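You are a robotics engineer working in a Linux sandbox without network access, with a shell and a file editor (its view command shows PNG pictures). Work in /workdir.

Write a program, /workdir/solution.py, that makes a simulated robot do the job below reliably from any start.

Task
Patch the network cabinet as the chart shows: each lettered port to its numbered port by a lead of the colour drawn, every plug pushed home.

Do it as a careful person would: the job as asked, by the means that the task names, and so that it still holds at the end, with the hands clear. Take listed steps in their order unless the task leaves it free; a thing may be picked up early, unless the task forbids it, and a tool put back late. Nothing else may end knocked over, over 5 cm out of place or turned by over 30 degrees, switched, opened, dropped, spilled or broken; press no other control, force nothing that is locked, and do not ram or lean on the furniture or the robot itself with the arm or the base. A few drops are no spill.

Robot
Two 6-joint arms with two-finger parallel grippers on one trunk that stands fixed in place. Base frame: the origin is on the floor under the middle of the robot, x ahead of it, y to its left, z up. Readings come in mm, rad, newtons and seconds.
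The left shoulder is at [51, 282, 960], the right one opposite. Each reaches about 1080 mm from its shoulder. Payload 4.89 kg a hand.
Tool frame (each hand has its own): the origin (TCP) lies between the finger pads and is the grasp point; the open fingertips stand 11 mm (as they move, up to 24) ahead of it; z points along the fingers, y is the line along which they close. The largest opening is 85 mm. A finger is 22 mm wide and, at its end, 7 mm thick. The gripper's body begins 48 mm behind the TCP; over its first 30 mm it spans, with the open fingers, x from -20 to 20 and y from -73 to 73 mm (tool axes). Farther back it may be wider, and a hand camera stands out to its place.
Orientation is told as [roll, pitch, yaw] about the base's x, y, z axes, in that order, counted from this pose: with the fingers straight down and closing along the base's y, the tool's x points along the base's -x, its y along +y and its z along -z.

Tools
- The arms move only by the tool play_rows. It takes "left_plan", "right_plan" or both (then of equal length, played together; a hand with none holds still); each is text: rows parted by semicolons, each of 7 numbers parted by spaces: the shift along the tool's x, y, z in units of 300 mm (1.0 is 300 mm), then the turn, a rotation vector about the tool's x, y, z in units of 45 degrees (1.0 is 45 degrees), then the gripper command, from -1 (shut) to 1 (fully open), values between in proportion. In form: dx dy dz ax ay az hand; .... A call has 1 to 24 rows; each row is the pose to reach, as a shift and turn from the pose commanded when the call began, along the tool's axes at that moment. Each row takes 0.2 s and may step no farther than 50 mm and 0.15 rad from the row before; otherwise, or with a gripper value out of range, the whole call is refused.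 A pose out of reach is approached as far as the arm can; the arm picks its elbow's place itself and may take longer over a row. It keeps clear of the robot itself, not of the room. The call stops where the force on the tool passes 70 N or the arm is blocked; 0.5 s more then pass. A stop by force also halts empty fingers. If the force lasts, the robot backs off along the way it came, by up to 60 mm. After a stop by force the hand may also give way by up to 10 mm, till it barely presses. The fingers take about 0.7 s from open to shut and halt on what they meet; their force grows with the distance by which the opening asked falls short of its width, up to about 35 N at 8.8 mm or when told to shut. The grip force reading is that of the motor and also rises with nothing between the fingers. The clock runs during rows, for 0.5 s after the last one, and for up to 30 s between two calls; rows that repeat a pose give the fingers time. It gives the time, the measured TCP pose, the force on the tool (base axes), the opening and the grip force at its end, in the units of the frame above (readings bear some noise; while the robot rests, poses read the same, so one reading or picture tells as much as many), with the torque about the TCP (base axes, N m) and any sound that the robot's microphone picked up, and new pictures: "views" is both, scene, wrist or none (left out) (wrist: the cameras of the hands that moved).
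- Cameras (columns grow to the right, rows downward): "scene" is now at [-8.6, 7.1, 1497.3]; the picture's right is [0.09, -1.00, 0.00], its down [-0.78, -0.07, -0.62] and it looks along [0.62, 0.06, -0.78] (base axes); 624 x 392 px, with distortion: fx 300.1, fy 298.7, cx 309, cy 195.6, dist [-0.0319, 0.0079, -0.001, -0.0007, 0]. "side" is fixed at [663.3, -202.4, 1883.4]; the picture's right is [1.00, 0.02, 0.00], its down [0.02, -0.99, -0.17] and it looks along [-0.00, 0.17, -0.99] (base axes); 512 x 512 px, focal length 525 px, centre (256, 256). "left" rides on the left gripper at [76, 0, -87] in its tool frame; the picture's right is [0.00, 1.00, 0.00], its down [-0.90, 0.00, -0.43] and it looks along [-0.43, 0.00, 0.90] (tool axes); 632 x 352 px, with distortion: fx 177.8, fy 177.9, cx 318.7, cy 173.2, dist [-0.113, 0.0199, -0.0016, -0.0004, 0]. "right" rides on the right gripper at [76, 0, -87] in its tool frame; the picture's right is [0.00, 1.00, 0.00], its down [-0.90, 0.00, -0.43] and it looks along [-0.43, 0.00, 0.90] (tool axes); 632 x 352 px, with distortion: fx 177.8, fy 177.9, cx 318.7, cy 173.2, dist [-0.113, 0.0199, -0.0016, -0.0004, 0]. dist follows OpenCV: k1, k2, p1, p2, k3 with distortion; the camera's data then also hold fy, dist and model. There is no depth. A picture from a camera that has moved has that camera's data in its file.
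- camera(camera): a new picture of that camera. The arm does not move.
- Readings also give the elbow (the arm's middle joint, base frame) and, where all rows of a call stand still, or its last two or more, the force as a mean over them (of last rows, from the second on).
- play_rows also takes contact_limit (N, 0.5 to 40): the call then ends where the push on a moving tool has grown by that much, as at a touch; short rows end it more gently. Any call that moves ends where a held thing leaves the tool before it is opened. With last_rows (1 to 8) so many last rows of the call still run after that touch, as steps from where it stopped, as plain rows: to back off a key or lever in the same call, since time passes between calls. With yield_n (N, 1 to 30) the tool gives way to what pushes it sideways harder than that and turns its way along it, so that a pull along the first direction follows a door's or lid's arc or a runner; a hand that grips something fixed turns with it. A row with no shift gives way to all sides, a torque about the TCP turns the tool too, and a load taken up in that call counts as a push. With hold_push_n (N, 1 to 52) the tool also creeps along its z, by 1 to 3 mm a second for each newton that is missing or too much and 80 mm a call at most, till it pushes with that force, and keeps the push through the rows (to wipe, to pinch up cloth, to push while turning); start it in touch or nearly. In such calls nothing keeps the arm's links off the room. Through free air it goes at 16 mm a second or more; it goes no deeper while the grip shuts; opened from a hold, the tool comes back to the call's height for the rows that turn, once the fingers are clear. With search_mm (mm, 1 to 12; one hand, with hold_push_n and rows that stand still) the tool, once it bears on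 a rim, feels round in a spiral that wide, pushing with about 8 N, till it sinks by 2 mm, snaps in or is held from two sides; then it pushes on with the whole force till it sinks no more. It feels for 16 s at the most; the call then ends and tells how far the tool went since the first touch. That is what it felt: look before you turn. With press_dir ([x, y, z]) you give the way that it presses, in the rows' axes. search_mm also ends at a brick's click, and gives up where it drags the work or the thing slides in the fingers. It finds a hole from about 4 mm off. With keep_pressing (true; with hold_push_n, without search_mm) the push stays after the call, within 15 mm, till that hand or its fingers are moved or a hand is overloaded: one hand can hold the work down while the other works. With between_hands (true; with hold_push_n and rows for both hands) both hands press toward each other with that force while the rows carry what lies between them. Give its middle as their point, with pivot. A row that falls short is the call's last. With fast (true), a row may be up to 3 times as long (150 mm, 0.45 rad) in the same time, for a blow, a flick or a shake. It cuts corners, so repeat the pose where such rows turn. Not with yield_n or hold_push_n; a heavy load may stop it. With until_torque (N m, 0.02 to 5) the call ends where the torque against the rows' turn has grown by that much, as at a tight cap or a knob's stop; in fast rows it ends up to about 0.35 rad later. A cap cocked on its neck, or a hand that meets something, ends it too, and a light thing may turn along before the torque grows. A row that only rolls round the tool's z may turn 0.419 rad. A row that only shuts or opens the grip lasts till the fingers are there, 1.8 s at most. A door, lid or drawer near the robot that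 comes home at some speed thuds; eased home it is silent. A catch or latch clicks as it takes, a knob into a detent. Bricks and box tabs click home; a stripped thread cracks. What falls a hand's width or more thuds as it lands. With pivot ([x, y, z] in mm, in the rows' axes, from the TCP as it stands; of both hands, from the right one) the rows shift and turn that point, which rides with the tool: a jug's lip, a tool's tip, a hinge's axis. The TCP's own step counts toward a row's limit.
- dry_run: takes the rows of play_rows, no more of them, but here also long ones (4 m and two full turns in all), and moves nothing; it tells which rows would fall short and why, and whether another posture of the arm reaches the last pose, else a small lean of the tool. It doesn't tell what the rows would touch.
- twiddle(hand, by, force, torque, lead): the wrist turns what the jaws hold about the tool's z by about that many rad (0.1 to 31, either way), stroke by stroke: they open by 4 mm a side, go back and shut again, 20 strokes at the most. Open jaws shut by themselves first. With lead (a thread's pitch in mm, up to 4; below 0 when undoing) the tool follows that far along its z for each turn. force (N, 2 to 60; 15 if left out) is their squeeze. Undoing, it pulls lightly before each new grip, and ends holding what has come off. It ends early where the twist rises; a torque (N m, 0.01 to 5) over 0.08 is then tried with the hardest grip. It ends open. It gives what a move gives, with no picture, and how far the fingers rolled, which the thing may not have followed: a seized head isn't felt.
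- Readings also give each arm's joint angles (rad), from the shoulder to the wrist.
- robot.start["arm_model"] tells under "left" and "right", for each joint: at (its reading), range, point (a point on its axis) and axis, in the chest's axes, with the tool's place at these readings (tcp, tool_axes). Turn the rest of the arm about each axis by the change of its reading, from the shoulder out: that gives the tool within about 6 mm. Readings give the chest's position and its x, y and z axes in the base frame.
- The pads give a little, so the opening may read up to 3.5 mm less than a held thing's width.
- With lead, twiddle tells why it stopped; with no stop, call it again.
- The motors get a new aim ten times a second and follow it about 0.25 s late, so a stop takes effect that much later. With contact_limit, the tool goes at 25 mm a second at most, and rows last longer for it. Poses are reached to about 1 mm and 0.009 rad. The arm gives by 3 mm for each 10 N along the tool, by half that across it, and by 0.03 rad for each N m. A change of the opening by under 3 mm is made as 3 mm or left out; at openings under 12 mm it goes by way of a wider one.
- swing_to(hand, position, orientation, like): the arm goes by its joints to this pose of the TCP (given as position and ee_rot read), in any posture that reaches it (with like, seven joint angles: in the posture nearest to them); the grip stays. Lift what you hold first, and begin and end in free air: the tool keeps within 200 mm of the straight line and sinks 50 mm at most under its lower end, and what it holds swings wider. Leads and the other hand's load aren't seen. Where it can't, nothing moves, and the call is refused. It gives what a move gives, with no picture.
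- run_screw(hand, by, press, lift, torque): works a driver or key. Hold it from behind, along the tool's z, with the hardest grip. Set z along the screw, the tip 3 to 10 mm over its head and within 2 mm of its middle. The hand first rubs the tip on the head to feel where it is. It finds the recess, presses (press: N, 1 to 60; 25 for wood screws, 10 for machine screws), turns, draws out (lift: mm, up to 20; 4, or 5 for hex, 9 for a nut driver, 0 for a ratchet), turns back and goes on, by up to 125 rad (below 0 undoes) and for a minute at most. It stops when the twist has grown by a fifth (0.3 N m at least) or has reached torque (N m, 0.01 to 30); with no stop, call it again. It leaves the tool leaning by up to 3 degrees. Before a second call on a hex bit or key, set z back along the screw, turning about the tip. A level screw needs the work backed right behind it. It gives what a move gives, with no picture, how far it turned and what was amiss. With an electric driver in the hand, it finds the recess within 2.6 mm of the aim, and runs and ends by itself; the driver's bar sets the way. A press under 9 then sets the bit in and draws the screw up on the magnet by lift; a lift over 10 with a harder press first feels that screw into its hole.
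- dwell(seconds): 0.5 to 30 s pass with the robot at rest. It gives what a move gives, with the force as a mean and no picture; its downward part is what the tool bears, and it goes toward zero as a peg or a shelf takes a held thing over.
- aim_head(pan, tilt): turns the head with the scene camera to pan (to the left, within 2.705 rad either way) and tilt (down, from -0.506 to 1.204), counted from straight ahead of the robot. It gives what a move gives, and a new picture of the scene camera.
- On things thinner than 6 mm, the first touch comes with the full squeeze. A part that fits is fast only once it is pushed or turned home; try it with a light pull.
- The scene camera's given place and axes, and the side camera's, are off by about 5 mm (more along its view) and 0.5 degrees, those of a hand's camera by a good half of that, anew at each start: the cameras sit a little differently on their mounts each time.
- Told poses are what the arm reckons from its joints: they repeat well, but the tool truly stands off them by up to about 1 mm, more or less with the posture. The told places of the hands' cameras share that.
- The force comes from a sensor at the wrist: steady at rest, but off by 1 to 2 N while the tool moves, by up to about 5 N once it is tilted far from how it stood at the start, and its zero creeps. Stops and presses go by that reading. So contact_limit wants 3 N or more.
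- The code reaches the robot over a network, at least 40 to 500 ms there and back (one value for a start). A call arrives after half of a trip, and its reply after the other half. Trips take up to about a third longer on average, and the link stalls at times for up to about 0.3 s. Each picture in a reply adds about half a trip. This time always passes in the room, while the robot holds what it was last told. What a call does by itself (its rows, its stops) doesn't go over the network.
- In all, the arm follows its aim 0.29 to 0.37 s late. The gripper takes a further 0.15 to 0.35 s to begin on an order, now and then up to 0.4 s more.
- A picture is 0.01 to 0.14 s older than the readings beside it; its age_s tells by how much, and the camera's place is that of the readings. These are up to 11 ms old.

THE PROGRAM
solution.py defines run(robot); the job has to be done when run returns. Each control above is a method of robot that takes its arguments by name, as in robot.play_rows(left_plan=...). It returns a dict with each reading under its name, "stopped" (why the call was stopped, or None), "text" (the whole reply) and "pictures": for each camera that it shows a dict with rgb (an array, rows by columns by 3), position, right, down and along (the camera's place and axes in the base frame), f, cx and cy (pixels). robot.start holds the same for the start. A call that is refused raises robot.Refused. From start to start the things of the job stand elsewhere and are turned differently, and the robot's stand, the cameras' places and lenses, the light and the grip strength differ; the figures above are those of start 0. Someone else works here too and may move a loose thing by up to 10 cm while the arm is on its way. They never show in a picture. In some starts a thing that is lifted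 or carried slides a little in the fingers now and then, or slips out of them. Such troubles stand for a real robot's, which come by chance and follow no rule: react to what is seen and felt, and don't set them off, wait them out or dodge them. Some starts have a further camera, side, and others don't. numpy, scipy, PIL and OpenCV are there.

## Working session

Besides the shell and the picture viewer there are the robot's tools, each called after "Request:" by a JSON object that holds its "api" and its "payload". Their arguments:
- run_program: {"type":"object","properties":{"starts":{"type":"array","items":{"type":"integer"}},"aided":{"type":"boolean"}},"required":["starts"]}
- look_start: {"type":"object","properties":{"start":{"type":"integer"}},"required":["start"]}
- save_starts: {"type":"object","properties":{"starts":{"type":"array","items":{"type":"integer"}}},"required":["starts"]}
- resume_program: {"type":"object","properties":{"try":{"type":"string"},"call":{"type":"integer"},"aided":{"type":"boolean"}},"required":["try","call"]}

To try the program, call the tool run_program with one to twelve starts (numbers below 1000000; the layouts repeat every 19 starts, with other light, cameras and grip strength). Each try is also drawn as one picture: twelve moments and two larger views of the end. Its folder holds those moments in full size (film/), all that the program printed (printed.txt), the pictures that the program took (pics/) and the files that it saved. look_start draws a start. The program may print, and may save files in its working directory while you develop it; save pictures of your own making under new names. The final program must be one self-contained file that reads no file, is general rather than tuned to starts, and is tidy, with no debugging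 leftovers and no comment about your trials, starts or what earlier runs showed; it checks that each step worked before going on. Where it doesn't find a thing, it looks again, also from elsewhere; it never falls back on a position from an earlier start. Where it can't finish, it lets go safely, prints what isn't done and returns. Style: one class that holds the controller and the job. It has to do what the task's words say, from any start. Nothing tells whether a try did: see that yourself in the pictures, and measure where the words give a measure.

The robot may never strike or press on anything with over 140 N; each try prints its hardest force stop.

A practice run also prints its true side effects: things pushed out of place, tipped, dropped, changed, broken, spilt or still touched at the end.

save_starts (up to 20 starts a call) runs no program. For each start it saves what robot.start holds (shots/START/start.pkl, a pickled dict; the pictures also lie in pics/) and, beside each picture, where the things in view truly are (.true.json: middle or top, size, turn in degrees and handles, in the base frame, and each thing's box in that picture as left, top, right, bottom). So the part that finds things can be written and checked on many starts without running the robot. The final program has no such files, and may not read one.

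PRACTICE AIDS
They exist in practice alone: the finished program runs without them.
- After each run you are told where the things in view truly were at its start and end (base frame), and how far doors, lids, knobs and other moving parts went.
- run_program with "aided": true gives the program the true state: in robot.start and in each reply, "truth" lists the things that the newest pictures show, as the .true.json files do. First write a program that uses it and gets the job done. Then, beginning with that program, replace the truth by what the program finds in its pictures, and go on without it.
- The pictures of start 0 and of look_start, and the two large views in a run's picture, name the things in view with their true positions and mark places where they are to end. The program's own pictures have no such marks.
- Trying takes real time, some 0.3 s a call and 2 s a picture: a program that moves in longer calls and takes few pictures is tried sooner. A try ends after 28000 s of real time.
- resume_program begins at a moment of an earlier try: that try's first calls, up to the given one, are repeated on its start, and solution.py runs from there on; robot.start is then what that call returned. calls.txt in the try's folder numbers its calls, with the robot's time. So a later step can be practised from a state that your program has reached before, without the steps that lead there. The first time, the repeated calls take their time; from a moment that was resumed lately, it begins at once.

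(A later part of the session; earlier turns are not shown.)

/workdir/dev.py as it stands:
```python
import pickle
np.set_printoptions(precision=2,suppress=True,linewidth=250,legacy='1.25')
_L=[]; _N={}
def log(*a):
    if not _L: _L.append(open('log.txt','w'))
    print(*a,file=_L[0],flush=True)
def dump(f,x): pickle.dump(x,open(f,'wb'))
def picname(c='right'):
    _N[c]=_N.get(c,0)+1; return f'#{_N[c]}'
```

```bash
cd /workdir && cat build.sh && wc -l src/* && ./build.sh final && wc -l solution.py && sed -n 1,520p solution.py
```

```text
#!/bin/bash
# build.sh [final | scenario-file]
cd /workdir; cat src/p[0-8]*.py > vis.py; cat src/p*.py | grep -v '# DEV$' > final.py; cat src/p*.py dev.py > devsol.py
if [ "$1" = final ]; then cp final.py solution.py; else cat devsol.py $1 > solution.py; fi
   63 src/p0_head.py
  126 src/p1_geom.py
   67 src/p2_chart.py
   47 src/p3_cab.py
   69 src/p4_ports.py
  190 src/p5_plugs.py
  143 src/p6_arm.py
   40 src/p7_plan.py
  767 src/p9_job.py
 1512 total
1477 solution.py
"""Patch a network cabinet as its chart shows.

The head camera reads the chart.  The right hand's camera finds the cabinet, its ports and the
leads, and the right hand plugs the leads in one by one, lower port first.  Lengths are in mm.
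"""
from itertools import combinations, product, takewhile
from types import SimpleNamespace

import cv2
import numpy as np
from scipy import ndimage
from scipy.optimize import least_squares, linear_sum_assignment
from scipy.spatial import ConvexHull, KDTree
from scipy.spatial.transform import Rotation

COLOURS = ("red", "green", "blue", "yellow")
RED, GREEN, BLUE, YELLOW = range(4)
TINT_RAMPS = ((0.22, 0.52), (0.12, 0.38), (0.08, 0.38), (0.30, 0.54))
LETTERS = "ABCDEFGH"
UP = np.array([0.0, 0.0, 1.0])
TOOL_DOWN = np.diag([-1.0, 1.0, -1.0])
USUAL_BENCH_HEIGHT = 745.0      # only seeds the search; the bench is then measured

# The cabinet's frame: origin on the bench under the middle of the lower face, x into the
# cabinet, y along the rows toward port 1, z up.  Ports 0-7 are numbered, 8-15 lettered.
PITCH = 30.0
PORTS = np.array([[back, (3.5 - column) * PITCH, height]
                  for back, height in ((0.0, 35.0), (65.0, 90.0)) for column in range(8)])
SWITCH_BOX = np.array([[0.0, -150.0, 0.0], [65.0, 150.0, 63.0]])
PANEL_BOX = np.array([[65.0, -155.0, 0.0], [160.0, 155.0, 123.0]])

# A plug's frame: origin in the middle of its coloured boot, x toward its pale nose, z up.
BOOT = np.array([[-12.0, -6.5, -5.6], [12.0, 6.5, 5.6]])
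NOSE = np.array([[12.0, -5.9, -4.0], [25.0, 5.9, 4.0]])
RELIEF = np.array([[x, r * np.cos(a), r * np.sin(a)] for x, r in ((-12, 4.8), (-26, 2.2))
                   for a in np.arange(8) * np.pi / 4])
PLUG_BOX = np.array([[-18.0, -7.0, -6.0], [25.0, 7.0, 6.0]])
LEG = np.arange(-115, -30, 5)       # the straight stretch of cable behind it

# The right arm.  Its hand stands off the plane of its upper arm and forearm by the wrist's offset.
ARM_BASE = np.array([60.0, -420.0, 960.0])
UPPER_ARM, FOREARM, WRIST_OFFSET, WRIST_LENGTH, HAND_LENGTH = 425.0, 392.0, 134.0, 100.0, 242.0
WRIST_RADIUS, BODY_RADIUS = 54.0, 51.0
MAX_TWIST = 3.0
LEFT_REST = np.array([630.0, 290.0, 1640.0])        # the left hand waits here, over all the work

# The hand in the tool's frame.  The jaws are given as (depth, half thickness, half width).
FINGERTIP = 24.0
CAMERA_SEAT = np.array([76.0, 0.0, -87.0])
JAW_SHAPE = np.array([(-80, 20, 67), (-48, 20, 55), (-30, 15, 46), (-12, 11, 31), (5, 11, 23), (22, 11, 19)])
GRIP_PLACES = (-4, 6, -14, 19, -22, -46, -64, -85)      # along a plug; the first suits a port
SNUG, WIDE = 21.0, 85.0         # the fingers' openings round a plug and for looking

CARRY_HEIGHT = 420.0            # a lead that is held this high hangs clear of everything
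LAYING_PATH = ((65, 0, CARRY_HEIGHT), (65, 0, 340), (50, 0, 290), (0, 0, 180), (0, 0, 60))
ENOUGH_ROOM = 15.0              # round a lead that is laid aside
HOME_DEPTH = 13.5               # how deep a plug's tip goes into a port
SURVEY_SPOTS = ((-90, 270), (120, 270), (-100, 0), (-90, -230), (130, -210), (230, -120),
                (200, 100), (20, 380), (-200, 150), (-200, -130), (20, -350))

# Where the chart's lines bend, from the letters' patches (0) to the legend's swatches (1).
LINE_TOP, LINE_FOOT = 0.085, 0.455


# ---------------------------------------------------------------- geometry and pictures

def turn(axis, angle):
    return Rotation.from_euler(axis, angle).as_matrix()


def wrap(angle):
    return (angle + np.pi) % (2 * np.pi) - np.pi


def heading_of(vector):
    return np.arctan2(vector[1], vector[0])


def ramp(value, low, high):
    return np.clip((value - low) / (high - low), 0.0, 1.0)


def without(things, unwanted):
    return [thing for thing in things if all(thing is not other for other in unwanted)]


def grid(xs, ys, zs):
    return np.array(np.meshgrid(xs, ys, zs, indexing="ij"), float).reshape(3, -1).T


def corners(box):
    return grid(*box.T)


def in_base(frame, points):
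    """Points of a frame (origin, axes) in the base frame."""
    return frame[0] + np.asarray(points, float) @ frame[1].T


def in_frame(frame, points):
    return (np.asarray(points, float) - frame[0]) @ frame[1]


def nudged(pose, change):
    """A pose shifted along, and then turned about, its own axes."""
    change = np.r_[change, np.zeros(3)]
    return in_base(pose, change[:3]), pose[1] @ cv2.Rodrigues(change[3:6])[0]


def angle_between(one, other):
    return np.linalg.norm(cv2.Rodrigues(one[1].T @ other[1])[0])


def raised(pose, height):
    return pose[0] + height * UP, pose[1]


def backed_off(pose, distance):
    """A tool pose drawn back along the fingers till they are clear of a plug, and then raised."""
    return raised(nudged(pose, [0, 0, -15]), distance - 15)


def tool_axes(heading, lean=0.0, roll=0.0):
    """Fingers down, the camera looking along the heading, fingertips leaning that way and left."""
    return turn("ZXY", np.stack([heading, roll, -lean], -1)) @ TOOL_DOWN


def make_view(picture, mount=np.zeros(6)):
    """A picture with its camera model and soft colour masks; mount corrects the camera's seat."""
    u, _, vt = np.linalg.svd(np.array([picture[k] for k in ("right", "down", "along")], float))
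    rgb = np.asarray(picture["rgb"], np.float32)
    r, g, b = np.moveaxis(rgb, 2, 0)
    level = rgb.max(2) + 10
    tints = np.array([r - np.maximum(g, b) - 0.5 * np.maximum(g - b, 0), g - np.maximum(r, b),
                      b - np.maximum(r, g), np.minimum(r, g) - b]) / level
    masks = np.array([ramp(tint, *limits) for tint, limits in zip(tints, TINT_RAMPS)])
    white = rgb.min(2)
    pale = ramp(white / (cv2.medianBlur(white.astype(np.uint8), 45) + 5.0), 1.03, 1.25)
    view = SimpleNamespace(
        told=(np.array(picture["position"], float), u @ vt), rgb=rgb, tints=tints, masks=masks, pale=pale,
        K=np.array([[picture["f"], 0, picture["cx"]],
                    [0, picture.get("fy", picture["f"]), picture["cy"]], [0, 0, 1.0]]),
        dist=np.array(picture.get("dist", np.zeros(5)), float))
    return seated(view, mount)


def seated(view, mount):
    """The view with its camera shifted and turned by mount, in the camera's own axes."""
    position, axes = view.told
    view.position = position + mount[:3] @ axes
    view.axes = Rotation.from_rotvec(mount[3:]).as_matrix() @ axes
    return view


def project(view, points):
    local = (np.asarray(points, float) - view.position) @ view.axes.T
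    depth = np.maximum(local[..., 2], 1e-3)
    x, y = np.clip(local[..., 0] / depth, -4, 4), np.clip(local[..., 1] / depth, -4, 4)
    k1, k2, p1, p2, k3 = view.dist
    r2 = x * x + y * y
    gain = np.maximum(1 + r2 * (k1 + r2 * (k2 + r2 * k3)), 0.5)
    column = x * gain + 2 * p1 * x * y + p2 * (r2 + 2 * x * x)
    row = y * gain + p1 * (r2 + 2 * y * y) + 2 * p2 * x * y
    return np.stack([column, row], -1) * np.diag(view.K)[:2] + view.K[:2, 2]


def on_level(view, pixels, height):
    """Where the rays through the pixels meet a horizontal plane."""
    flat = cv2.undistortPointsIter(np.asarray(pixels, float).reshape(-1, 1, 2), view.K, view.dist,
                                   None, None, (cv2.TERM_CRITERIA_COUNT, 30, 0)).reshape(-1, 2)
    rays = np.c_[flat, np.ones(len(flat))] @ view.axes
    return view.position + rays * ((height - view.position[2]) / np.minimum(rays[:, 2:], -1e-3))


def sample(image, pixels, outside=0.0):
    return ndimage.map_coordinates(image, [pixels[..., 1], pixels[..., 0]], order=1, cval=outside)


def peaks(image, size, least):
    """Pixels (column, row) of the local maxima, the highest first."""
    rows, columns = np.nonzero((image >= ndimage.maximum_filter(image, size)) & (image > least))
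    order = np.argsort(-image[rows, columns])
    return np.c_[columns, rows][order].astype(float)


def placed(points, origins, headings):
    """The points of a level model at each origin and heading: origins x headings x points x 3."""
    return origins[:, None, None] + np.einsum("hij,pj->hpi", turn("z", headings[:, None]), points)


# ---------------------------------------------------------------- the chart

def rows_of_eight(view):
    """Level, evenly spaced rows of eight colour patches, as (colours, end points)."""
    masks = [ramp(cv2.morphologyEx(np.maximum(tint, 0), cv2.MORPH_TOPHAT, np.ones((19, 19))), 0.05, 0.25)
             for tint in view.tints]
    smooth, thick = ([cv2.GaussianBlur(mask, (0, 0), blur) for mask in masks] for blur in (1.5, 2.6))
    pixels = np.vstack([peaks(np.where(s > 0.5, t, 0), 7, 0.25)[:120] for s, t in zip(smooth, thick)])
    spots = on_level(view, pixels, view.position[2] - 500)
    first, last = np.triu_indices(len(spots), 1)
    span = np.linalg.norm(pixels[first] - pixels[last], axis=1)
    first, last = (index[(span > 60) & (span < 400)] for index in (first, last))
    steps = np.linspace(0, 7, 15)[:, None] / 7
    along = project(view, spots[first, None] * (1 - steps) + spots[last, None] * steps)
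    strength = np.array([sample(mask, along) for mask in smooth])
    patches, gaps = strength.max(0)[:, ::2], strength.max(0)[:, 1::2]
    colours = strength.argmax(0)[:, ::2]
    score = patches.mean(1) + patches.min(1) - 0.5 * gaps.mean(1)
    varied = (np.diff(colours) != 0).sum(1) >= 3
    return [(colours[i], spots[[first[i], last[i]]]) for i in np.argsort(-score)
            if varied[i] and patches[i].min() > 0.3][:40]


def follow_lines(view, top, legend, colours):
    """The numbered port that each letter's line runs to, and how clearly the worst line shows."""
    flat = [(point - view.position)[:2] for point in (*top, *legend)]
    to_level = cv2.getPerspectiveTransform(np.float32([[0, 0], [7, 0], [0, 1], [7, 1]]),
                                           np.float32(flat))
    steps = np.linspace(0.05, 0.95, 24)[:, None]
    cover = np.zeros((8, 8))
    for letter, colour in enumerate(colours):
        across = letter + (np.arange(8)[:, None, None] - letter) * steps + np.linspace(-0.15, 0.15, 7)
        down = np.broadcast_to(LINE_TOP + (LINE_FOOT - LINE_TOP) * steps, across.shape)
        level = cv2.perspectiveTransform(np.c_[across.ravel(), down.ravel()][None], to_level)[0]
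        pixels = project(view, view.position + np.c_[level, np.full(len(level), -500.0)])
        tint = sample(view.tints[colour], pixels).reshape(across.shape)
        cover[letter] = ramp(tint.max(2) - np.median(tint), 0.03, 0.10).mean(1)
    letters, numbers = linear_sum_assignment(-cover)
    return numbers, cover[letters, numbers].min()


def read_chart(view):
    """The chart's (letter, number, colour) triples, counted from 0, or None if it isn't clear.

    The patches under the letters and the legend's swatches show the same colours in the same
    order; together they frame the lines.
    """
    best, clearest = None, 0.5
    for (colours, one), (other_colours, other) in combinations(rows_of_eight(view), 2):
        if np.dot(one[1] - one[0], other[1] - other[0]) < 0:
            other, other_colours = other[::-1], other_colours[::-1]
        along, other_along = one[1] - one[0], other[1] - other[0]
        apart = np.cross(along, other[0] - one[0])[2] / (along @ along)
        if (np.any(colours != other_colours) or abs(apart) < 0.2
                or abs(wrap(heading_of(along) - heading_of(other_along))) > 0.1):
            continue
        top, legend = one, other
        if along @ along < other_along @ other_along:
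            top, legend, apart = other, one, -apart
        if apart > 0:
            top, legend, colours = top[::-1], legend[::-1], colours[::-1]
        numbers, clarity = follow_lines(view, top, legend, colours)
        if clarity > clearest:
            best, clearest = list(zip(range(8), numbers.tolist(), colours.tolist())), clarity
    return best


# ---------------------------------------------------------------- the cabinet

def find_cabinet(views, bench):
    """Rough (origin, heading) of the cabinet: a long blue top next to a higher white one."""
    across = np.linspace(-135, 135, 10)
    blue_top = grid([10, 30, 48], across, [SWITCH_BOX[1, 2]])
    white_top = grid([78, 112, 146], across, [PANEL_BOX[1, 2]])
    around = np.vstack([grid([-70], across[::2], [0]), grid([10, 30, 48], [-185, 185], [63]),
                        grid([80, 112, 146], [-180, 180], [123])])

    def score(origins, headings):
        total, seen = 0.0, 0.0
        for view in views:
            blue = cv2.GaussianBlur(ramp(view.masks[BLUE], 0.1, 0.5), (0, 0), 1.0)
            high, low = view.rgb.max(2), view.rgb.min(2)
            white = ramp(low / (high + 1), 0.7, 0.85) * ramp(high, 80, 130)
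            black = ramp(high, 70, 50) * (1 - blue)
            parts = []
            for image, points in ((blue, blue_top), (white, white_top), (blue, around)):
                pixels = project(view, placed(points - [30, 0, 63], origins, headings))
                weight = 1 - sample(black, pixels, 1.0)
                parts.append(((sample(image, pixels) * weight).sum(-1), weight.sum(-1)))
            total, seen = total + np.array(parts)[:, 0], seen + np.array(parts)[:, 1]
        blue, white, spill = total / (seen + 3)
        return blue * white - spill

    rows, columns = np.nonzero(cv2.blur(views[0].masks[BLUE], (5, 5)) > 0.4)
    middles = on_level(views[0], np.c_[columns, rows], bench + SWITCH_BOX[1, 2])
    middles = middles[(np.linalg.norm(middles[:, :2] - [700, 0], axis=1) < 500)]
    if not len(middles):
        return None
    middles = np.unique(np.round(middles / [15, 15, 1]), axis=0) * [15, 15, 1]
    headings = np.radians(np.arange(0, 360, 8.0))
    for _ in range(2):
        scores = score(middles, headings)
        i, j = np.unravel_index(scores.argmax(), scores.shape)
        good = scores[i, j] > 0.4
        weights = np.maximum(scores - scores[i, j] + 0.04, 0)
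        middle, heading = middles[i], headings[j]
        if len(headings) < 20:
            middle = weights.sum(1) @ middles / weights.sum()
            heading = weights.sum(0) @ headings / weights.sum()
        middles = middle + grid(np.arange(-24, 25, 4), np.arange(-24, 25, 4), [0])
        headings = heading + np.radians(np.arange(-8, 9, 2.0))
    return (middle - turn("z", heading) @ [30, 0, 63], wrap(heading)) if good else None


def spot_ports(view, cabinet, ports, reach):
    """Those of the open ports that show within reach of their places, as {port: pixel}."""
    along, up = np.arange(-12, 12.1, 0.5), np.arange(-9, 9.1, 0.5)
    throat = -np.outer(ramp(abs(along), 7.4, 5.4), ramp(abs(up), 5.6, 3.6)).astype(np.float32)
    shifts = np.arange(-reach, reach + 0.1, 0.5)
    patch = grid([0], np.arange(-12 - reach, 12.1 + reach, 0.5), np.arange(-9 - reach, 9.1 + reach, 0.5))
    found = {}
    for row in filter(None, ([port for port in ports if port // 8 == tier] for tier in (0, 1))):
        patches = sample(view.rgb[..., 2], project(view, in_base(cabinet, PORTS[row, None] + patch)))
        matches = np.array([cv2.matchTemplate(p.reshape(len(along) + len(shifts) - 1, -1), throat,
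                                              cv2.TM_CCOEFF_NORMED) for p in patches])
        together = ndimage.maximum_filter(ramp(matches, 0.5, 0.8), (1, 7, 7)).sum(0)
        common = np.unravel_index(cv2.blur(together, (7, 7)).argmax(), together.shape)
        near = np.hypot(*(np.indices(together.shape) - np.reshape(common, (2, 1, 1)))) < 9
        for port, match in zip(row, matches):
            i, j = np.unravel_index((match * near).argmax(), match.shape)
            if match[i, j] > 0.75 and 0 < min(i, j) and max(i, j) < len(shifts) - 1:
                fine = [(c - a) / (4 * (2 * b - a - c) + 1e-6)
                        for a, b, c in (match[i - 1:i + 2, j], match[i, j - 1:j + 2])]
                spot = PORTS[port] + [0, shifts[i] + fine[0], shifts[j] + fine[1]]
                found[port] = project(view, in_base(cabinet, spot))
    return found


def port_misses(view, cabinet, spots):
    return project(view, in_base(cabinet, PORTS[list(spots)])) - np.reshape(list(spots.values()), (-1, 2))


def fit_cabinet(views, rough, ports, mount, doubt):
    """The cabinet's exact frame and the hand camera's true seat, from the open ports; or None.

    The bench's height and the camera's seat may change by about doubt.
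    """
    def frame(x):
        return x[:3], turn("z", x[3])

    def misses(x):
        return np.vstack([port_misses(seated(view, x[4:]), frame(x), spots) for view, spots in zip(views, seen)])

    def residuals(x):
        return np.r_[misses(x).ravel() / 0.3, (x[4:] - mount) / np.repeat([1, 0.00125], 3) / doubt,
                     (x[2] - rough[0][2]) / (2.5 * doubt), (x[3] - heading) / 0.1]

    heading = heading_of(rough[1][:, 0])
    best, most = None, 0.5 * len(ports) * len(views)
    for along in (0, -10, 10, -20, 20, -30, 30):
        x = np.r_[in_base(rough, [0, along, 0]), heading, mount]
        for reach in (14, 6, 3):
            seen = [spot_ports(seated(view, x[4:]), frame(x), ports, reach) for view in views]
            x = least_squares(residuals, x, loss="soft_l1", max_nfev=25,
                              x_scale=np.r_[1, 1, 1, 0.005, 1, 1, 1, [0.005] * 3]).x
        matched = np.sum(np.linalg.norm(misses(x), axis=1) < 1)
        ends_seen = all(any(port in spots for spots in seen) for port in {0, 7} & set(ports))
        if matched > most and ends_seen:
            best, most = (frame(x), x[4:]), matched
    return best


def track_cabinet(view, cabinet, ports):
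    """The cabinet's frame after a small slide on the bench, and how many open ports agree with it."""
    def slid(x):
        return nudged(cabinet, [x[0], x[1], 0, 0, 0, x[2] / 150])

    spots = spot_ports(view, cabinet, ports, 12)
    fit = least_squares(lambda x: np.r_[port_misses(view, slid(x), spots).ravel() / 0.5, x / [4, 4, 2]],
                        np.zeros(3), loss="soft_l1")
    return slid(fit.x), np.sum(np.linalg.norm(port_misses(view, slid(fit.x), spots), axis=1) < 1.5)

# ---------------------------------------------------------------- plugs and cables

def behind(view, cabinet, points, boxes=(SWITCH_BOX, PANEL_BOX)):
    """Which points are hidden by boxes of the cabinet's frame."""
    eye, points = in_frame(cabinet, view.position), in_frame(cabinet, points)
    hidden = np.zeros(points.shape[:-1], bool)
    for box in boxes:
        shares = np.array([(side - eye) / (points - eye + 1e-9) for side in box + [[-3], [3]]])
        hidden |= shares.min(0).max(-1) < np.minimum(shares.max(0).min(-1), 1)
    return hidden


def find_plugs(view, cabinet, colour):
    """The plugs of a colour that lie on the bench in a picture: a thick boot with a pale nose."""
    level = cabinet[0][2] + PLUG_BOX[1, 2]
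    steps = np.arange(-330, 331, 2.0)
    floor = grid(view.position[0] + steps, view.position[1] + steps, [level + 2])
    mask, coloured = view.masks[colour], view.masks.max(0)
    pale = np.maximum(view.pale, 0.6 * ramp(view.rgb.min(2), 205, 240)) * (1 - mask)
    thick = sample(mask, project(view, floor)) * ~behind(view, cabinet, floor)
    thick = cv2.GaussianBlur(thick.reshape(len(steps), -1), (0, 0), 2.0)
    headings = np.radians(np.arange(0, 360, 10.0))
    parts = (grid([-9, -3, 3, 8], [-4, 0, 4], [3]), grid([16, 19, 22], [-2.5, 2.5], [4]),
             grid([-16, -20], [0], [1]), grid([-14, -4, 6, 16, 26], [-15, 15], [2]))
    plugs = []
    for column, row in peaks(thick, 7, 0.5).astype(int)[:40]:
        origins = floor[row * len(steps) + column] + grid(*[np.arange(-6, 7, 2.0)] * 2, [-2])
        boot, nose, relief, beside = (project(view, placed(part, origins, headings)) for part in parts)
        score = (sample(mask, boot).mean(-1) ** 2 * sample(pale, nose).mean(-1) ** 0.5
                 * (0.5 + 0.5 * sample(mask, relief).mean(-1)) * (1 - sample(coloured, beside).mean(-1) ** 1.5))
        i, j = np.unravel_index(score.argmax(), score.shape)
        if score[i, j] > 0.35:
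            plugs.append(SimpleNamespace(
                colour=colour, pose=(origins[i], turn("z", headings[j])), roll=0.0, view=view, score=score[i, j],
                weight=score[i, j] * (view.position[2] - level) / np.sum((origins[i] - view.position) ** 2)))
    return distinct(plugs)


def distinct(plugs):
    """The plugs without repeats, each as it was best seen."""
    kept = []
    for plug in sorted(plugs, key=lambda plug: -plug.weight):
        if all(np.linalg.norm(other.pose[0] - plug.pose[0]) > 13 for other in kept):
            kept.append(plug)
    return kept


def same_plug(one, other, within=10.0):
    return (one.colour == other.colour and np.linalg.norm(one.pose[0] - other.pose[0]) < within
            and one.pose[1][:, 0] @ other.pose[1][:, 0] > 0.85)


def shows_boot(view, colour, pose):
    top = in_base(pose, grid([-8, -2, 4], [-3, 3], [BOOT[1, 2]]))
    return sample(view.masks[colour], project(view, top)).mean() > 0.5


def confirmed(plugs):
    """Those of the plugs that lie at the same place in two pictures."""
    return distinct([plug for plug in plugs
                     if any(other.view is not plug.view and same_plug(plug, other) for other in plugs)])


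def outside(view, pose, points, pixels):
    """How far each pixel lies outside the outline of a convex part of a plug."""
    outline = project(view, in_base(pose, points))
    outline = outline[cv2.convexHull(outline.astype(np.float32), returnPoints=False)[:, 0]]
    edges = np.roll(outline, -1, 0) - outline
    normals = edges[:, ::-1] * [1, -1] / (np.linalg.norm(edges, axis=1, keepdims=True) + 1e-9)
    return (pixels @ normals.T - (outline * normals).sum(1)).max(1)


def plug_layers(view, pose, pixels, blur):
    """How much of each pixel the parts of a plug and their tops cover."""
    boot, nose = corners(BOOT), corners(NOSE)
    parts = [[RELIEF], [boot, boot[1::2]], [nose, nose[1::2]]]
    distances = abs(in_frame(pose, view.position)[0] - np.array([2 * BOOT[0, 0], 0, 2 * BOOT[1, 0]]))
    layers = np.empty((0, len(pixels)))
    for i in np.argsort(-distances):
        covers = [0.5 - 0.5 * np.tanh(outside(view, pose, points, pixels) / blur) for points in parts[i]]
        layers = np.vstack([layers * (1 - covers[0]), covers])
    return layers.T


def plug_window(view, colour, pose, margin):
    """The pixels round a plug, the pairs of them that are compared, and their colour steps."""
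    outline = project(view, in_base(pose, corners(PLUG_BOX)))
    size = view.pale.shape[::-1]
    low = np.clip(outline.min(0) - margin, 0, size).astype(int)
    high = np.clip(outline.max(0) + margin + 1, 0, size).astype(int)
    pixels = grid(np.arange(low[0], high[0]), np.arange(low[1], high[1]), [0])[:, :2].astype(int)
    foreign = cv2.dilate(np.delete(view.masks, colour, 0).max(0), np.ones((3, 3)))
    pixels = pixels[(outside(view, pose, corners(PLUG_BOX), pixels) < margin)
                    & (foreign[pixels[:, 1], pixels[:, 0]] < 0.6)]
    index = np.full(np.add(size, 2), -1)
    index[tuple(pixels.T)] = np.arange(len(pixels))
    pairs = np.vstack([np.c_[np.arange(len(pixels)), index[tuple((pixels + step).T)]] for step in ((2, 0), (0, 2))])
    pairs = pairs[pairs[:, 1] >= 0]
    rgb = view.rgb[pixels[:, 1], pixels[:, 0]]
    steps = rgb[pairs[:, 0]] - rgb[pairs[:, 1]]
    return view, pixels, pairs, steps / np.sqrt(np.sum(steps ** 2) / (steps.size + 1) + 1)


def fit_plug(views, colour, pose, freedom):
    """The pose, within about freedom of the given one, whose edges best fit the pictures."""
    def misses(x):
        parts = [x[:6] / np.array(freedom), x[6:]]
        for view, pixels, pairs, steps in windows:
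            layers = plug_layers(view, nudged(pose, x), pixels, np.exp(x[6]))
            edges = layers[pairs[:, 0]] - layers[pairs[:, 1]]
            paints = np.linalg.solve(edges.T @ edges + 1e-2 * np.eye(edges.shape[1]), edges.T @ steps)
            parts.append((steps - edges @ paints).ravel())
        return np.concatenate(parts)

    x = np.r_[np.zeros(6), 0.7]
    for margin in (5, 2):
        windows = [plug_window(view, colour, nudged(pose, x), margin) for view in views]
        fit = least_squares(misses, x, loss="soft_l1", x_scale=[1, 1, 1, 0.05, 0.05, 0.05, 0.3], max_nfev=12, ftol=1e-4)
        x = fit.x
    return nudged(pose, x), np.mean(fit.fun[7:] ** 2) if len(fit.fun) > 100 else 1.0


def fit_lying_plug(views, colour, pose):
    """A lying plug's pose without its roll, and how far it is rolled off its broad side."""
    fits = []
    for roll in (0.0, 0.7, -0.7, np.pi / 2):
        found, misfit = fit_plug(views, colour, nudged(pose, [0, 0, 2 * bool(roll), roll]), [5, 5, 3, 0.3, 0.2, 0.3])
        roll = np.arctan2(found[1][2, 1], found[1][2, 2])
        fits.append((misfit + 0.07 * (abs(roll) > 0.3), nudged(found, [0, 0, 0, -roll]), wrap(2 * roll) / 2))
        if misfit < 0.3:
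            break
    return min(fits, key=lambda fit: fit[0])[1:]


def litter(view):
    """How clearly each pixel shows a part of a lead."""
    return cv2.dilate(np.maximum(view.masks.max(0), ramp(view.pale, 0.7, 1.0)), np.ones((2, 2)))


def crowding(views, pose, grip):
    """The share of the fingers' places beside a plug that cables or other plugs take up."""
    across = grip.opening / 2 + np.arange(0.5, 9, 2)
    fingers = grid(np.linspace(-12, 12, 13), np.r_[-across, across], [1])
    places = in_base(nudged(pose, [grip.along, 0, 0, 0, 0, grip.skew]), fingers)
    taken = np.ones(len(places))
    for view in views:
        pixels = project(view, places)
        other = outside(view, pose, corners(PLUG_BOX), pixels) > 1.0
```

```bash
cd /workdir && sed -n 520,940p solution.py
```

```text
        other = outside(view, pose, corners(PLUG_BOX), pixels) > 1.0
        taken = np.minimum(taken, sample(litter(view), pixels) * other)
    return taken.mean()


def follow_cable(view, cabinet, colour, start, ends):
    """Follow a cable from the plug at start.

    Gives how smoothly it runs on into each of the plugs in ends (0 is perfect, less is worse), and
    the side of the plug (1 left, -1 right) that it curls back on.
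    """
    level = cabinet[0][2] + 4

    def tail(pose):
        near, far = on_level(view, project(view, in_base(pose, [[-14, 0, 0], [-24, 0, 0]])), level)
        return far, heading_of(far - near)

    tint = view.tints[colour]
    ridge = ramp(tint - cv2.medianBlur((tint * 100 + 128).astype(np.uint8), 31) / 100 + 1.28, 0.04, 0.25)
    ridge = ridge * ramp(view.masks[colour] - np.delete(view.masks, colour, 0).max(0), -0.5, -0.1)
    place, first = tail(start)
    places, angles, scores = place[None], np.array([first]), np.zeros(1)
    tails = [tail(plug.pose) for plug in ends]
    arrivals = np.full(len(ends), -np.inf)
    bends = np.array([-0.45, -0.25, -0.1, 0, 0.1, 0.25, 0.45])
    for step in range(95):
        angles = (angles[:, None] + bends).ravel()
        places = np.repeat(places, len(bends), 0) + 4 * np.c_[np.cos(angles), np.sin(angles), 0 * angles]
        seen = np.where(behind(view, cabinet, places), 0.3, sample(ridge, project(view, places), 0.5))
        scores = (scores[:, None] - 3 * bends ** 2).ravel() + seen - 1
        order = np.argsort(-scores)
        cells = np.round(np.c_[places[:, :2] / 2.5, angles / 0.2]).astype(np.int64) @ [1 << 32, 1 << 16, 1]
        keep = order[np.sort(np.unique(cells[order], return_index=True)[1])[:1500]]
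        places, angles, scores = places[keep], angles[keep], scores[keep]
        if step == 55:
            side = np.sign(first - angles[0])
        if step >= 55:
            for i, (place, angle) in enumerate(tails):
                miss = np.sum((places - place) ** 2, 1) / 16 + 4 * wrap(angles - angle - np.pi) ** 2
                arrivals[i] = max(arrivals[i], np.max(scores - miss))
    return arrivals, side




# ---------------------------------------------------------------- the arm

def arm_posture(pose):
    """For one tool pose or many: the wrist's joints, the elbow's bend (0 if too far) and the hand's twist."""
    position, axes = pose
    last = position - HAND_LENGTH * axes[..., 2]
    x, y, _ = np.moveaxis(last - ARM_BASE, -1, 0)
    swing = np.arctan2(y, x) - np.arcsin(WRIST_OFFSET / np.maximum(np.hypot(x, y), WRIST_OFFSET))
    inward = np.stack([-np.sin(swing), np.cos(swing), 0 * swing], -1)
    outward = np.cross(axes[..., 2], inward)
    outward /= np.linalg.norm(outward, axis=-1, keepdims=True)
    middle = last - WRIST_LENGTH * outward
    first = middle - WRIST_OFFSET * inward
    span = np.linalg.norm(first - ARM_BASE, axis=-1)
    bend = np.arccos(np.clip((span ** 2 - UPPER_ARM ** 2 - FOREARM ** 2) / (2 * UPPER_ARM * FOREARM), -1, 1))
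    twist = np.arctan2(-np.sum(outward * axes[..., 1], -1), -np.sum(outward * axes[..., 0], -1))
    return SimpleNamespace(joints=np.array([first, middle, last]), swing=swing, bend=bend, twist=twist)


def reaches(pose, bend=0.2):
    """For one tool pose or many: whether the arm reaches it with its elbow still bent so far."""
    posture = arm_posture(pose)
    return (posture.bend >= bend) & (abs(posture.twist) <= MAX_TWIST)


def hand_outline():
    """Points on the outside of the nearly shut hand and its camera, in the tool's frame."""
    depths = np.linspace(JAW_SHAPE[0, 0], JAW_SHAPE[-1, 0], 18)
    sizes = np.array([np.interp(depths, JAW_SHAPE[:, 0], column) for column in JAW_SHAPE.T[[1, 2, 0]]]).T
    ring = np.vstack([grid([-1, 1], np.linspace(-1, 1, 7), [1]), grid([-0.5, 0, 0.5], [-1, 1], [1])])
    jaws = (sizes[:, None] * ring).reshape(-1, 3)
    radius, angle, depth = grid([BODY_RADIUS], np.arange(20) * np.pi / 10, np.linspace(-190, -70, 9)).T
    body = np.c_[radius * np.cos(angle), radius * np.sin(angle), depth]
    return np.vstack([jaws, body, CAMERA_SEAT + grid([-20, 20], [-45, 0, 45], [0, -25])])


HAND_OUTLINE = hand_outline()


def gaps_to_cabinet(cabinet, points):
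    local = in_frame(cabinet, points)
    return np.minimum(*(np.linalg.norm(local - np.clip(local, *box), axis=-1) for box in (SWITCH_BOX, PANEL_BOX)))


def clearance(cabinet, pose):
    """For one tool pose or many: how far the hand and the wrist stay off the cabinet."""
    joints = arm_posture(pose).joints
    wrist = np.concatenate(np.linspace(joints[:-1], joints[1:], 7))
    hand = pose[0] + np.einsum("...ij,pj->p...i", pose[1], HAND_OUTLINE)
    return np.minimum(gaps_to_cabinet(cabinet, hand).min(0), gaps_to_cabinet(cabinet, wrist).min(0) - WRIST_RADIUS)


def tool_heading(pose):
    """The tool's heading, unwrapped so that it stays within the wrist's turning range."""
    posture = arm_posture(pose)
    rough = posture.swing + posture.twist
    return rough + wrap(heading_of(np.cross(pose[1][:, 1], UP)) - rough)


def between(start, end, share):
    """A pose on the way from one to another, turning the way that the wrist can."""
    first, last = tool_heading(start), tool_heading(end)
    near, far = turn("z", -first) @ start[1], turn("z", -last) @ end[1]
    lean = near @ cv2.Rodrigues(share * cv2.Rodrigues(near.T @ far)[0])[0]
    return start[0] + share * (end[0] - start[0]), turn("z", first + share * (last - first)) @ lean


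def path_rows(waypoints, step):
    """Poses along the waypoints, each within a row's limits of the one before."""
    poses = []
    for start, end in zip(waypoints, waypoints[1:]):
        swing = 10 * angle_between(start, between(start, end, 0.1))
        count = int(np.ceil(max(np.linalg.norm(end[0] - start[0]) / step, swing / 0.14, 1)))
        poses += [between(start, end, (i + 1) / count) for i in range(count)]
    return poses


def untwisted(pose, limit):
    """The pose, with the hand turned back so far that its twist keeps within a limit."""
    twist = arm_posture(pose).twist
    return nudged(pose, [0, 0, 0, 0, 0, twist - np.clip(twist, -limit, limit)])


def within_reach(pose, bend=0.35, pivot=None):
    """The pose, eased as far as reach demands: the wrist leans toward the shoulder, and then draws in."""
    pivot = pose[0] if pivot is None else pivot
    inward = (ARM_BASE - pivot) * [1, 1, 0]
    inward /= np.linalg.norm(inward)
    for amount in np.arange(0, 1.6, 0.05):
        lean = cv2.Rodrigues(min(amount, 0.6) * np.cross(UP, inward))[0]
        eased = pivot + lean @ (pose[0] - pivot) + 300 * max(amount - 0.6, 0) * inward, lean @ pose[1]
        if arm_posture(eased).bend >= bend:
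            return untwisted(eased, MAX_TWIST)
    return pose


def route(start, end):
    """Waypoints within reach from one pose to another."""
    count = len(path_rows([start, end], 40)) // 3 + 2
    return [within_reach(between(start, end, share)) for share in np.linspace(0, 1, count)]


def way_is_free(cabinet, start, end, margin):
    """Whether the straight way between two poses takes little turning, is within reach and clears the cabinet."""
    return abs(tool_heading(end) - tool_heading(start)) < 0.6 and all(
        reaches(pose, 0.1) and clearance(cabinet, pose) > margin for pose in [start] + path_rows([start, end], 15))


def way_out(cabinet, pose, alongs):
    """Of places along a plug's axis, the one under the cabinet's edge and the level way out, or None."""
    points = in_base(pose, grid(alongs, [0], [0]))
    local = in_frame(cabinet, points)
    outward = (local - np.clip(local, SWITCH_BOX[0] + 30, PANEL_BOX[1] - 30)) * [1, 1, 0]
    i = abs(outward).max(1).argmin()
    return (points[i], cabinet[1] @ outward[i] / np.linalg.norm(outward[i])) if max(abs(outward[i])) < 35 else None


def plan_grip(cabinet, pose, along=GRIP_PLACES[0], roll=0.0):
    """The best grip so far along a plug at a pose, or None.  In a direct grip, it can go into a port.

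    The hand rolls part of the way after a plug that lies on an edge; the fingers then turn it flat.
    """
    by_cable = along < RELIEF[:, 0].min()
    follow = np.clip(roll, -0.4, 0.4) if 0.3 < abs(roll) < 1.05 and not by_cable else 0.0
    skews, leans, rolls = grid(np.linspace(-1, 1, 9), np.linspace(-0.9, 0.75, 45),
                               follow * np.linspace(0.5, 1, 5) if follow else np.linspace(-0.3, 0.3, 13)).T
    axes = tool_axes(heading_of(pose[1][:, 0]) + skews, leans, rolls)
    middle = in_base(pose, [along, 0, 0])
    middle = middle + UP * max(cabinet[0][2] + 6 - middle[2], 0)
    sags = 11 * abs(np.sin(leans)) + 14 * abs(np.sin(rolls)) - (6.5 if by_cable else 5.3 + 7 * abs(follow))
    positions = middle - axes[..., 2] * (FINGERTIP - sags / axes[:, 2, 2])[:, None]
    slants = leans - np.arcsin(pose[1][2, 0])
    direct = (abs(skews) < 0.1) & (abs(rolls - follow) < 0.11) & (slants > -0.03) & (slants < 0.4)
    costs = (abs(skews) * (0.5 + 2.5 * abs(leans) if by_cable else 1) + 0.7 * abs(slants - 0.15) + 3 * abs(rolls - follow)
             + 0.6 * ~direct + 0.2 * ramp(arm_posture((positions, axes)).bend, 0.3, 0.2))
    allowed = np.flatnonzero(reaches((positions, axes)) & (abs(rolls) < 0.11 if by_cable else abs(skews) < 0.6))
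    for batch in np.array_split(allowed[np.argsort(costs[allowed])], len(allowed) // 40 + 1):
        for i in batch[clearance(cabinet, (positions[batch], axes[batch])) > 4 + 6 * abs(skews[batch])]:
            return SimpleNamespace(pose=(positions[i], axes[i]), along=along, skew=skews[i], cost=costs[i],
                                   opening=SNUG + 26 * abs(skews[i]), direct=direct[i] and along == GRIP_PLACES[0])
    return None


# ---------------------------------------------------------------- the order of work

def zone_depth(places, link):
    """How deep places of the cabinet's frame lie in the zone where a link's loop and free plug come to lie."""
    beside = (places[..., 1] - PORTS[link.lower, 1]) * link.side
    return np.min([places[..., 0] + 135, 15 - places[..., 0], beside + 45, 150 - beside], 0)


def leeway(place, links):
    """About how many of the links can be made before a plug at a place is in the way."""
    first = next((count for count, link in enumerate(links) if zone_depth(place, link) > -15), len(links))
    return 4 * np.sqrt(first) + np.linalg.norm(place - PORTS[links[0].lower] + [70, 0, 0]) / 400


def plan_links(chart, plugs):
    """Order the links so that the filled ports form one growing block, with few leads in its way.

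    The plugs are (colour, place).  A link's side is that of its lower port on which no loops stand.
    """
    def ordered(sides):
        numbers = [sides[1:].count(1)]
        for side in sides[1:]:
            numbers.append(min(numbers) - 1 if side > 0 else max(numbers) + 1)
        return [SimpleNamespace(lower=number, upper=8 + letter, colour=colour, side=side, landings=0)
                for wanted, side in zip(numbers, sides) for letter, number, colour in chart if number == wanted]

    def clutter(links):
        left, total = list(range(len(plugs))), 0.0
        for count, link in enumerate(links):
            used = sorted((i for i in left if plugs[i][0] == link.colour),
                          key=lambda i: leeway(plugs[i][1], links[count:]))[:2]
            depths = {i: zone_depth(plugs[i][1], link) for i in left if i not in used}
            left = [i for i in depths if depths[i] < 0]
            total += sum(ramp(depth, -25, 30) ** 2 for depth in depths.values()) * (1 + 8 / (1 + count ** 2 / 3))
            total += 0.2 * (link.side > 0)
        return total

    return min(map(ordered, product((-1, 1), repeat=len(chart))), key=clutter)


# ---------------------------------------------------------------- the controller and the job

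class Patcher:
    def __init__(self, robot):
        self.robot = robot
        self.reading = robot.start
        self.aim = {hand: self.pose(hand) for hand in ("left", "right")}
        self.opening = {"left": WIDE, "right": WIDE}
        self.mount = np.zeros(6)
        self.cabinet = None
        self.links = []         # what the chart asks for, in the order of work
        self.filled = {}        # port: colour of the plug that is home in it
        self.loose = []         # the plugs that were last seen on the bench
        self.bench = None       # the edges of the part of the bench that is known, as line equations
        self.tried = []         # the places where the fingers have failed
        self.held = None        # the held plug's frame in the tool's
        self.on_side = False    # whether the held plug lay on its side
        self.snags = self.tips = 0
        self.asides = []        # how far off the fingers' middle the camera has seen held plugs

    # ------------------------------------------------------------ moving and sensing

    def pose(self, hand="right"):
        angles = self.reading[hand + "_ee_rot"]
        return np.array(self.reading[hand + "_position"], float), turn("xyz", angles) @ TOOL_DOWN

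    def load(self):
        """The force on the tool and the moment about it (N m), in the cabinet's axes."""
        return np.array([self.reading["right_force"], self.reading["right_moment"]], float) @ self.cabinet[1]

    def snapped(self):
        return "snap" in str(self.reading.get("heard"))

    def play(self, poses, hand="right", pressing=False, **options):
        """Play one call's rows and keep track of the commanded pose; False if they weren't finished."""
        position, axes = self.aim[hand]
        rows = [[*(p - position) @ axes / 300, *Rotation.from_matrix(axes.T @ a).as_rotvec() / (np.pi / 4),
                 self.opening[hand] / 42.5 - 1] for p, a in poses]
        plan = ";".join(" ".join(f"{value:.5f}" for value in row) for row in rows)
        try:
            self.reading = self.robot.play_rows(**{hand + "_plan": plan}, **options)
        except self.robot.Refused as refusal:
            print("A move was refused:", refusal)
            return False
        measured, asked = self.pose(hand), poses[-1]
        if "left the tool" in str(self.reading["stopped"]):
            self.held = None
        if (self.reading["stopped"] or np.linalg.norm(measured[0] - asked[0]) > 20
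                or angle_between(measured, asked) > 0.2):
            self.aim[hand] = measured
            return False
        self.aim[hand] = asked if pressing else between(asked, measured, 0.4)
        return True

    def move(self, *waypoints, step=48.0, hand="right", **options):
        poses = path_rows([self.aim[hand], *waypoints], step)
        while poses:
            poses = path_rows([self.aim[hand], poses[0]], min(1.5 * step, 48.0)) + poses[1:]
            if not self.play(poses[:24], hand, **options):
                return False
            poses = poses[24:]
        return True

    def set_opening(self, width):
        self.opening["right"] = width
        self.play([self.aim["right"]])

    def look(self):
        return make_view(self.robot.camera(camera="right")["pictures"]["right"], self.mount)

    def height(self, pose):
        return pose[0][2] - self.cabinet[0][2]

    def lifted(self, pose, height):
        return raised(pose, max(height - self.height(pose), 0))

    def rise(self):
        """Raise the empty hand clear of the loops, working off any cable that hangs on it."""
        start = self.aim["right"]
        for count, aside in enumerate((0, 0, -25, 25, 0)):
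            over = start[0] + aside * self.cabinet[1][:, 1], start[1]
            self.move(*(within_reach(pose, 0.2) for pose in (self.lifted(start, 130), self.lifted(over, 235))),
                      contact_limit=8 + 4 * count)
            if not self.reading["stopped"]:
                return
            self.move(self.lifted(start, 130), start, contact_limit=10)
            self.set_opening(40 * (count % 2))
        raise RuntimeError("a cable hangs on the hand")

    def travel(self, target):
        """Go to a pose, by way of a height that is clear of the cabinet and its loops."""
        over = [self.lifted(pose, 200) for pose in (self.aim["right"], target)]
        way = [self.lifted(self.aim["right"], 130), *route(*over), self.lifted(target, 130), target]
        return self.move(*way)

    def look_at(self, spot, heading=None, distance=300.0):
        """A steep picture of a spot of the bench, in the cabinet's frame, from the side that the cabinet isn't on."""
        point = in_base(self.cabinet, [*spot[:2], 0])
        if heading is None:
            outward = heading_of(point - ARM_BASE)
            heading = outward + np.clip(wrap(heading_of(in_base(self.cabinet, [110, 0, 0]) - point) - outward), -2.6, 2.4)
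        axes = tool_axes(heading)
        pose = point - axes @ (CAMERA_SEAT + distance * np.array([-0.14, 0, 1])), axes
        self.opening["right"] = WIDE
        self.travel(within_reach(self.lifted(within_reach(pose, 0.45, point), 170)))
        return self.look()

    def withdraw(self):
        """Take the right hand up and out of the head's view of the bench."""
        self.opening["right"] = WIDE
        self.travel((np.array([480.0, -380.0, self.cabinet[0][2] + 400]), tool_axes(0.3)))

    # ------------------------------------------------------------ the chart and the cabinet

    def learn_chart(self):
        """Raise the left arm out of the way, and read the chart till two pictures agree."""
        readings = [read_chart(make_view(self.robot.start["pictures"]["scene"]))]
        self.move(raised(self.aim["left"], 150), (LEFT_REST, tool_axes(0.0, 1.4)), hand="left")
        for tilt, pan in product((0.75, 0.6, 0.95), (0.6, 0.8, 0.4, 0.1, -0.4)):
            chart = read_chart(make_view(self.robot.aim_head(pan=pan, tilt=tilt)["pictures"]["scene"]))
            if chart and chart in readings:
                return chart
            readings.append(chart)
        return next(filter(None, readings), None)

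    def facing(self):
        return heading_of(self.cabinet[1][:, 0])

    def open_ports(self):
        return [port for port in range(len(PORTS)) if port not in self.filled]

    def face_views(self, rough, ports):
        """Four pictures of some ports, from the front and from both sides."""
        along, height = np.mean(PORTS[ports, 1]), 60 if self.filled else 0
        views = []
        self.opening["right"] = WIDE
        for camera, skew, lean in (([-150, 0, 190], 0, 0.1), ([-170, -70, 135], 0.5, 0.55),
                                   ([-170, 0, 125], 0, 0.6), ([-170, 70, 135], -0.5, 0.55)):
            axes = tool_axes(heading_of(rough[1][:, 0]) + skew, lean)
            pose = in_base(rough, np.add(camera, [0, along, height])) - axes @ CAMERA_SEAT, axes
            self.move(pose) if views else self.travel(pose)
            views.append(self.look())
        return views

    def measure_cabinet(self, rough):
        """Refine a rough frame of the cabinet from its open ports; False if they aren't there."""
        ports = self.open_ports()
        fit = fit_cabinet(self.face_views(rough, ports), rough, ports, self.mount, 0.2 if self.links else 4.0)
        if fit:
            self.cabinet, self.mount = fit
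        return bool(fit)

    def locate_cabinet(self, views=()):
        """Find the cabinet in the given pictures, else in new ones from the head, and measure it."""
        bench = self.cabinet[0][2] if self.cabinet else USUAL_BENCH_HEIGHT
        for pan, tilt in ((0.1, 0.85), (0.4, 0.8), (-0.3, 0.8), (0.0, 0.6), (0.0, 1.0)):
            found = views and find_cabinet(views, bench)
            if found:
                rough = found[0], turn("z", found[1])
                self.cabinet = self.cabinet or rough
                if self.measure_cabinet(rough):
                    return True
            if self.cabinet:
                self.withdraw()
            views = [make_view(self.robot.aim_head(pan=pan, tilt=tilt)["pictures"]["scene"])]
        return False

    def seated_plug(self, port):
        return in_base(self.cabinet, PORTS[port] + [HOME_DEPTH - NOSE[1, 0], 0, 0]), self.cabinet[1]

    def shows_plug(self, view, port):
        return shows_boot(view, self.filled[port], self.seated_plug(port))

    def check_cabinet(self, view):
        """Measure the cabinet anew if a picture doesn't show it where it was."""
        ports = self.open_ports()
        frame, agreeing = track_cabinet(view, self.cabinet, ports)
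        slide = np.abs(in_frame(self.cabinet, in_base(frame, PORTS[ports])) - PORTS[ports]).max(0)
        plugs = sum(self.shows_plug(view, port) for port in self.filled)
        shown = (agreeing + plugs) / len(PORTS)
        if (shown < 0.5 or slide[0] > 3.5 or slide[1] > 2.2) and not self.measure_cabinet(self.cabinet):
            if shown < 0.5 and not self.locate_cabinet() and shown < 0.25:
                raise RuntimeError("the cabinet is no longer to be found")

    # ------------------------------------------------------------ finding plugs

    def local(self, plug):
        return in_frame(self.cabinet, plug.pose[0])

    def plugs_in(self, view, colour):
        """The loose plugs of a colour in a picture, leaving out those that are home in a port."""
        seated = [PORTS[port] + [[-34, -6, -5], [0, 6, 5]] for port in self.filled if self.filled[port] == colour]
        return [plug for plug in find_plugs(view, self.cabinet, colour)
```

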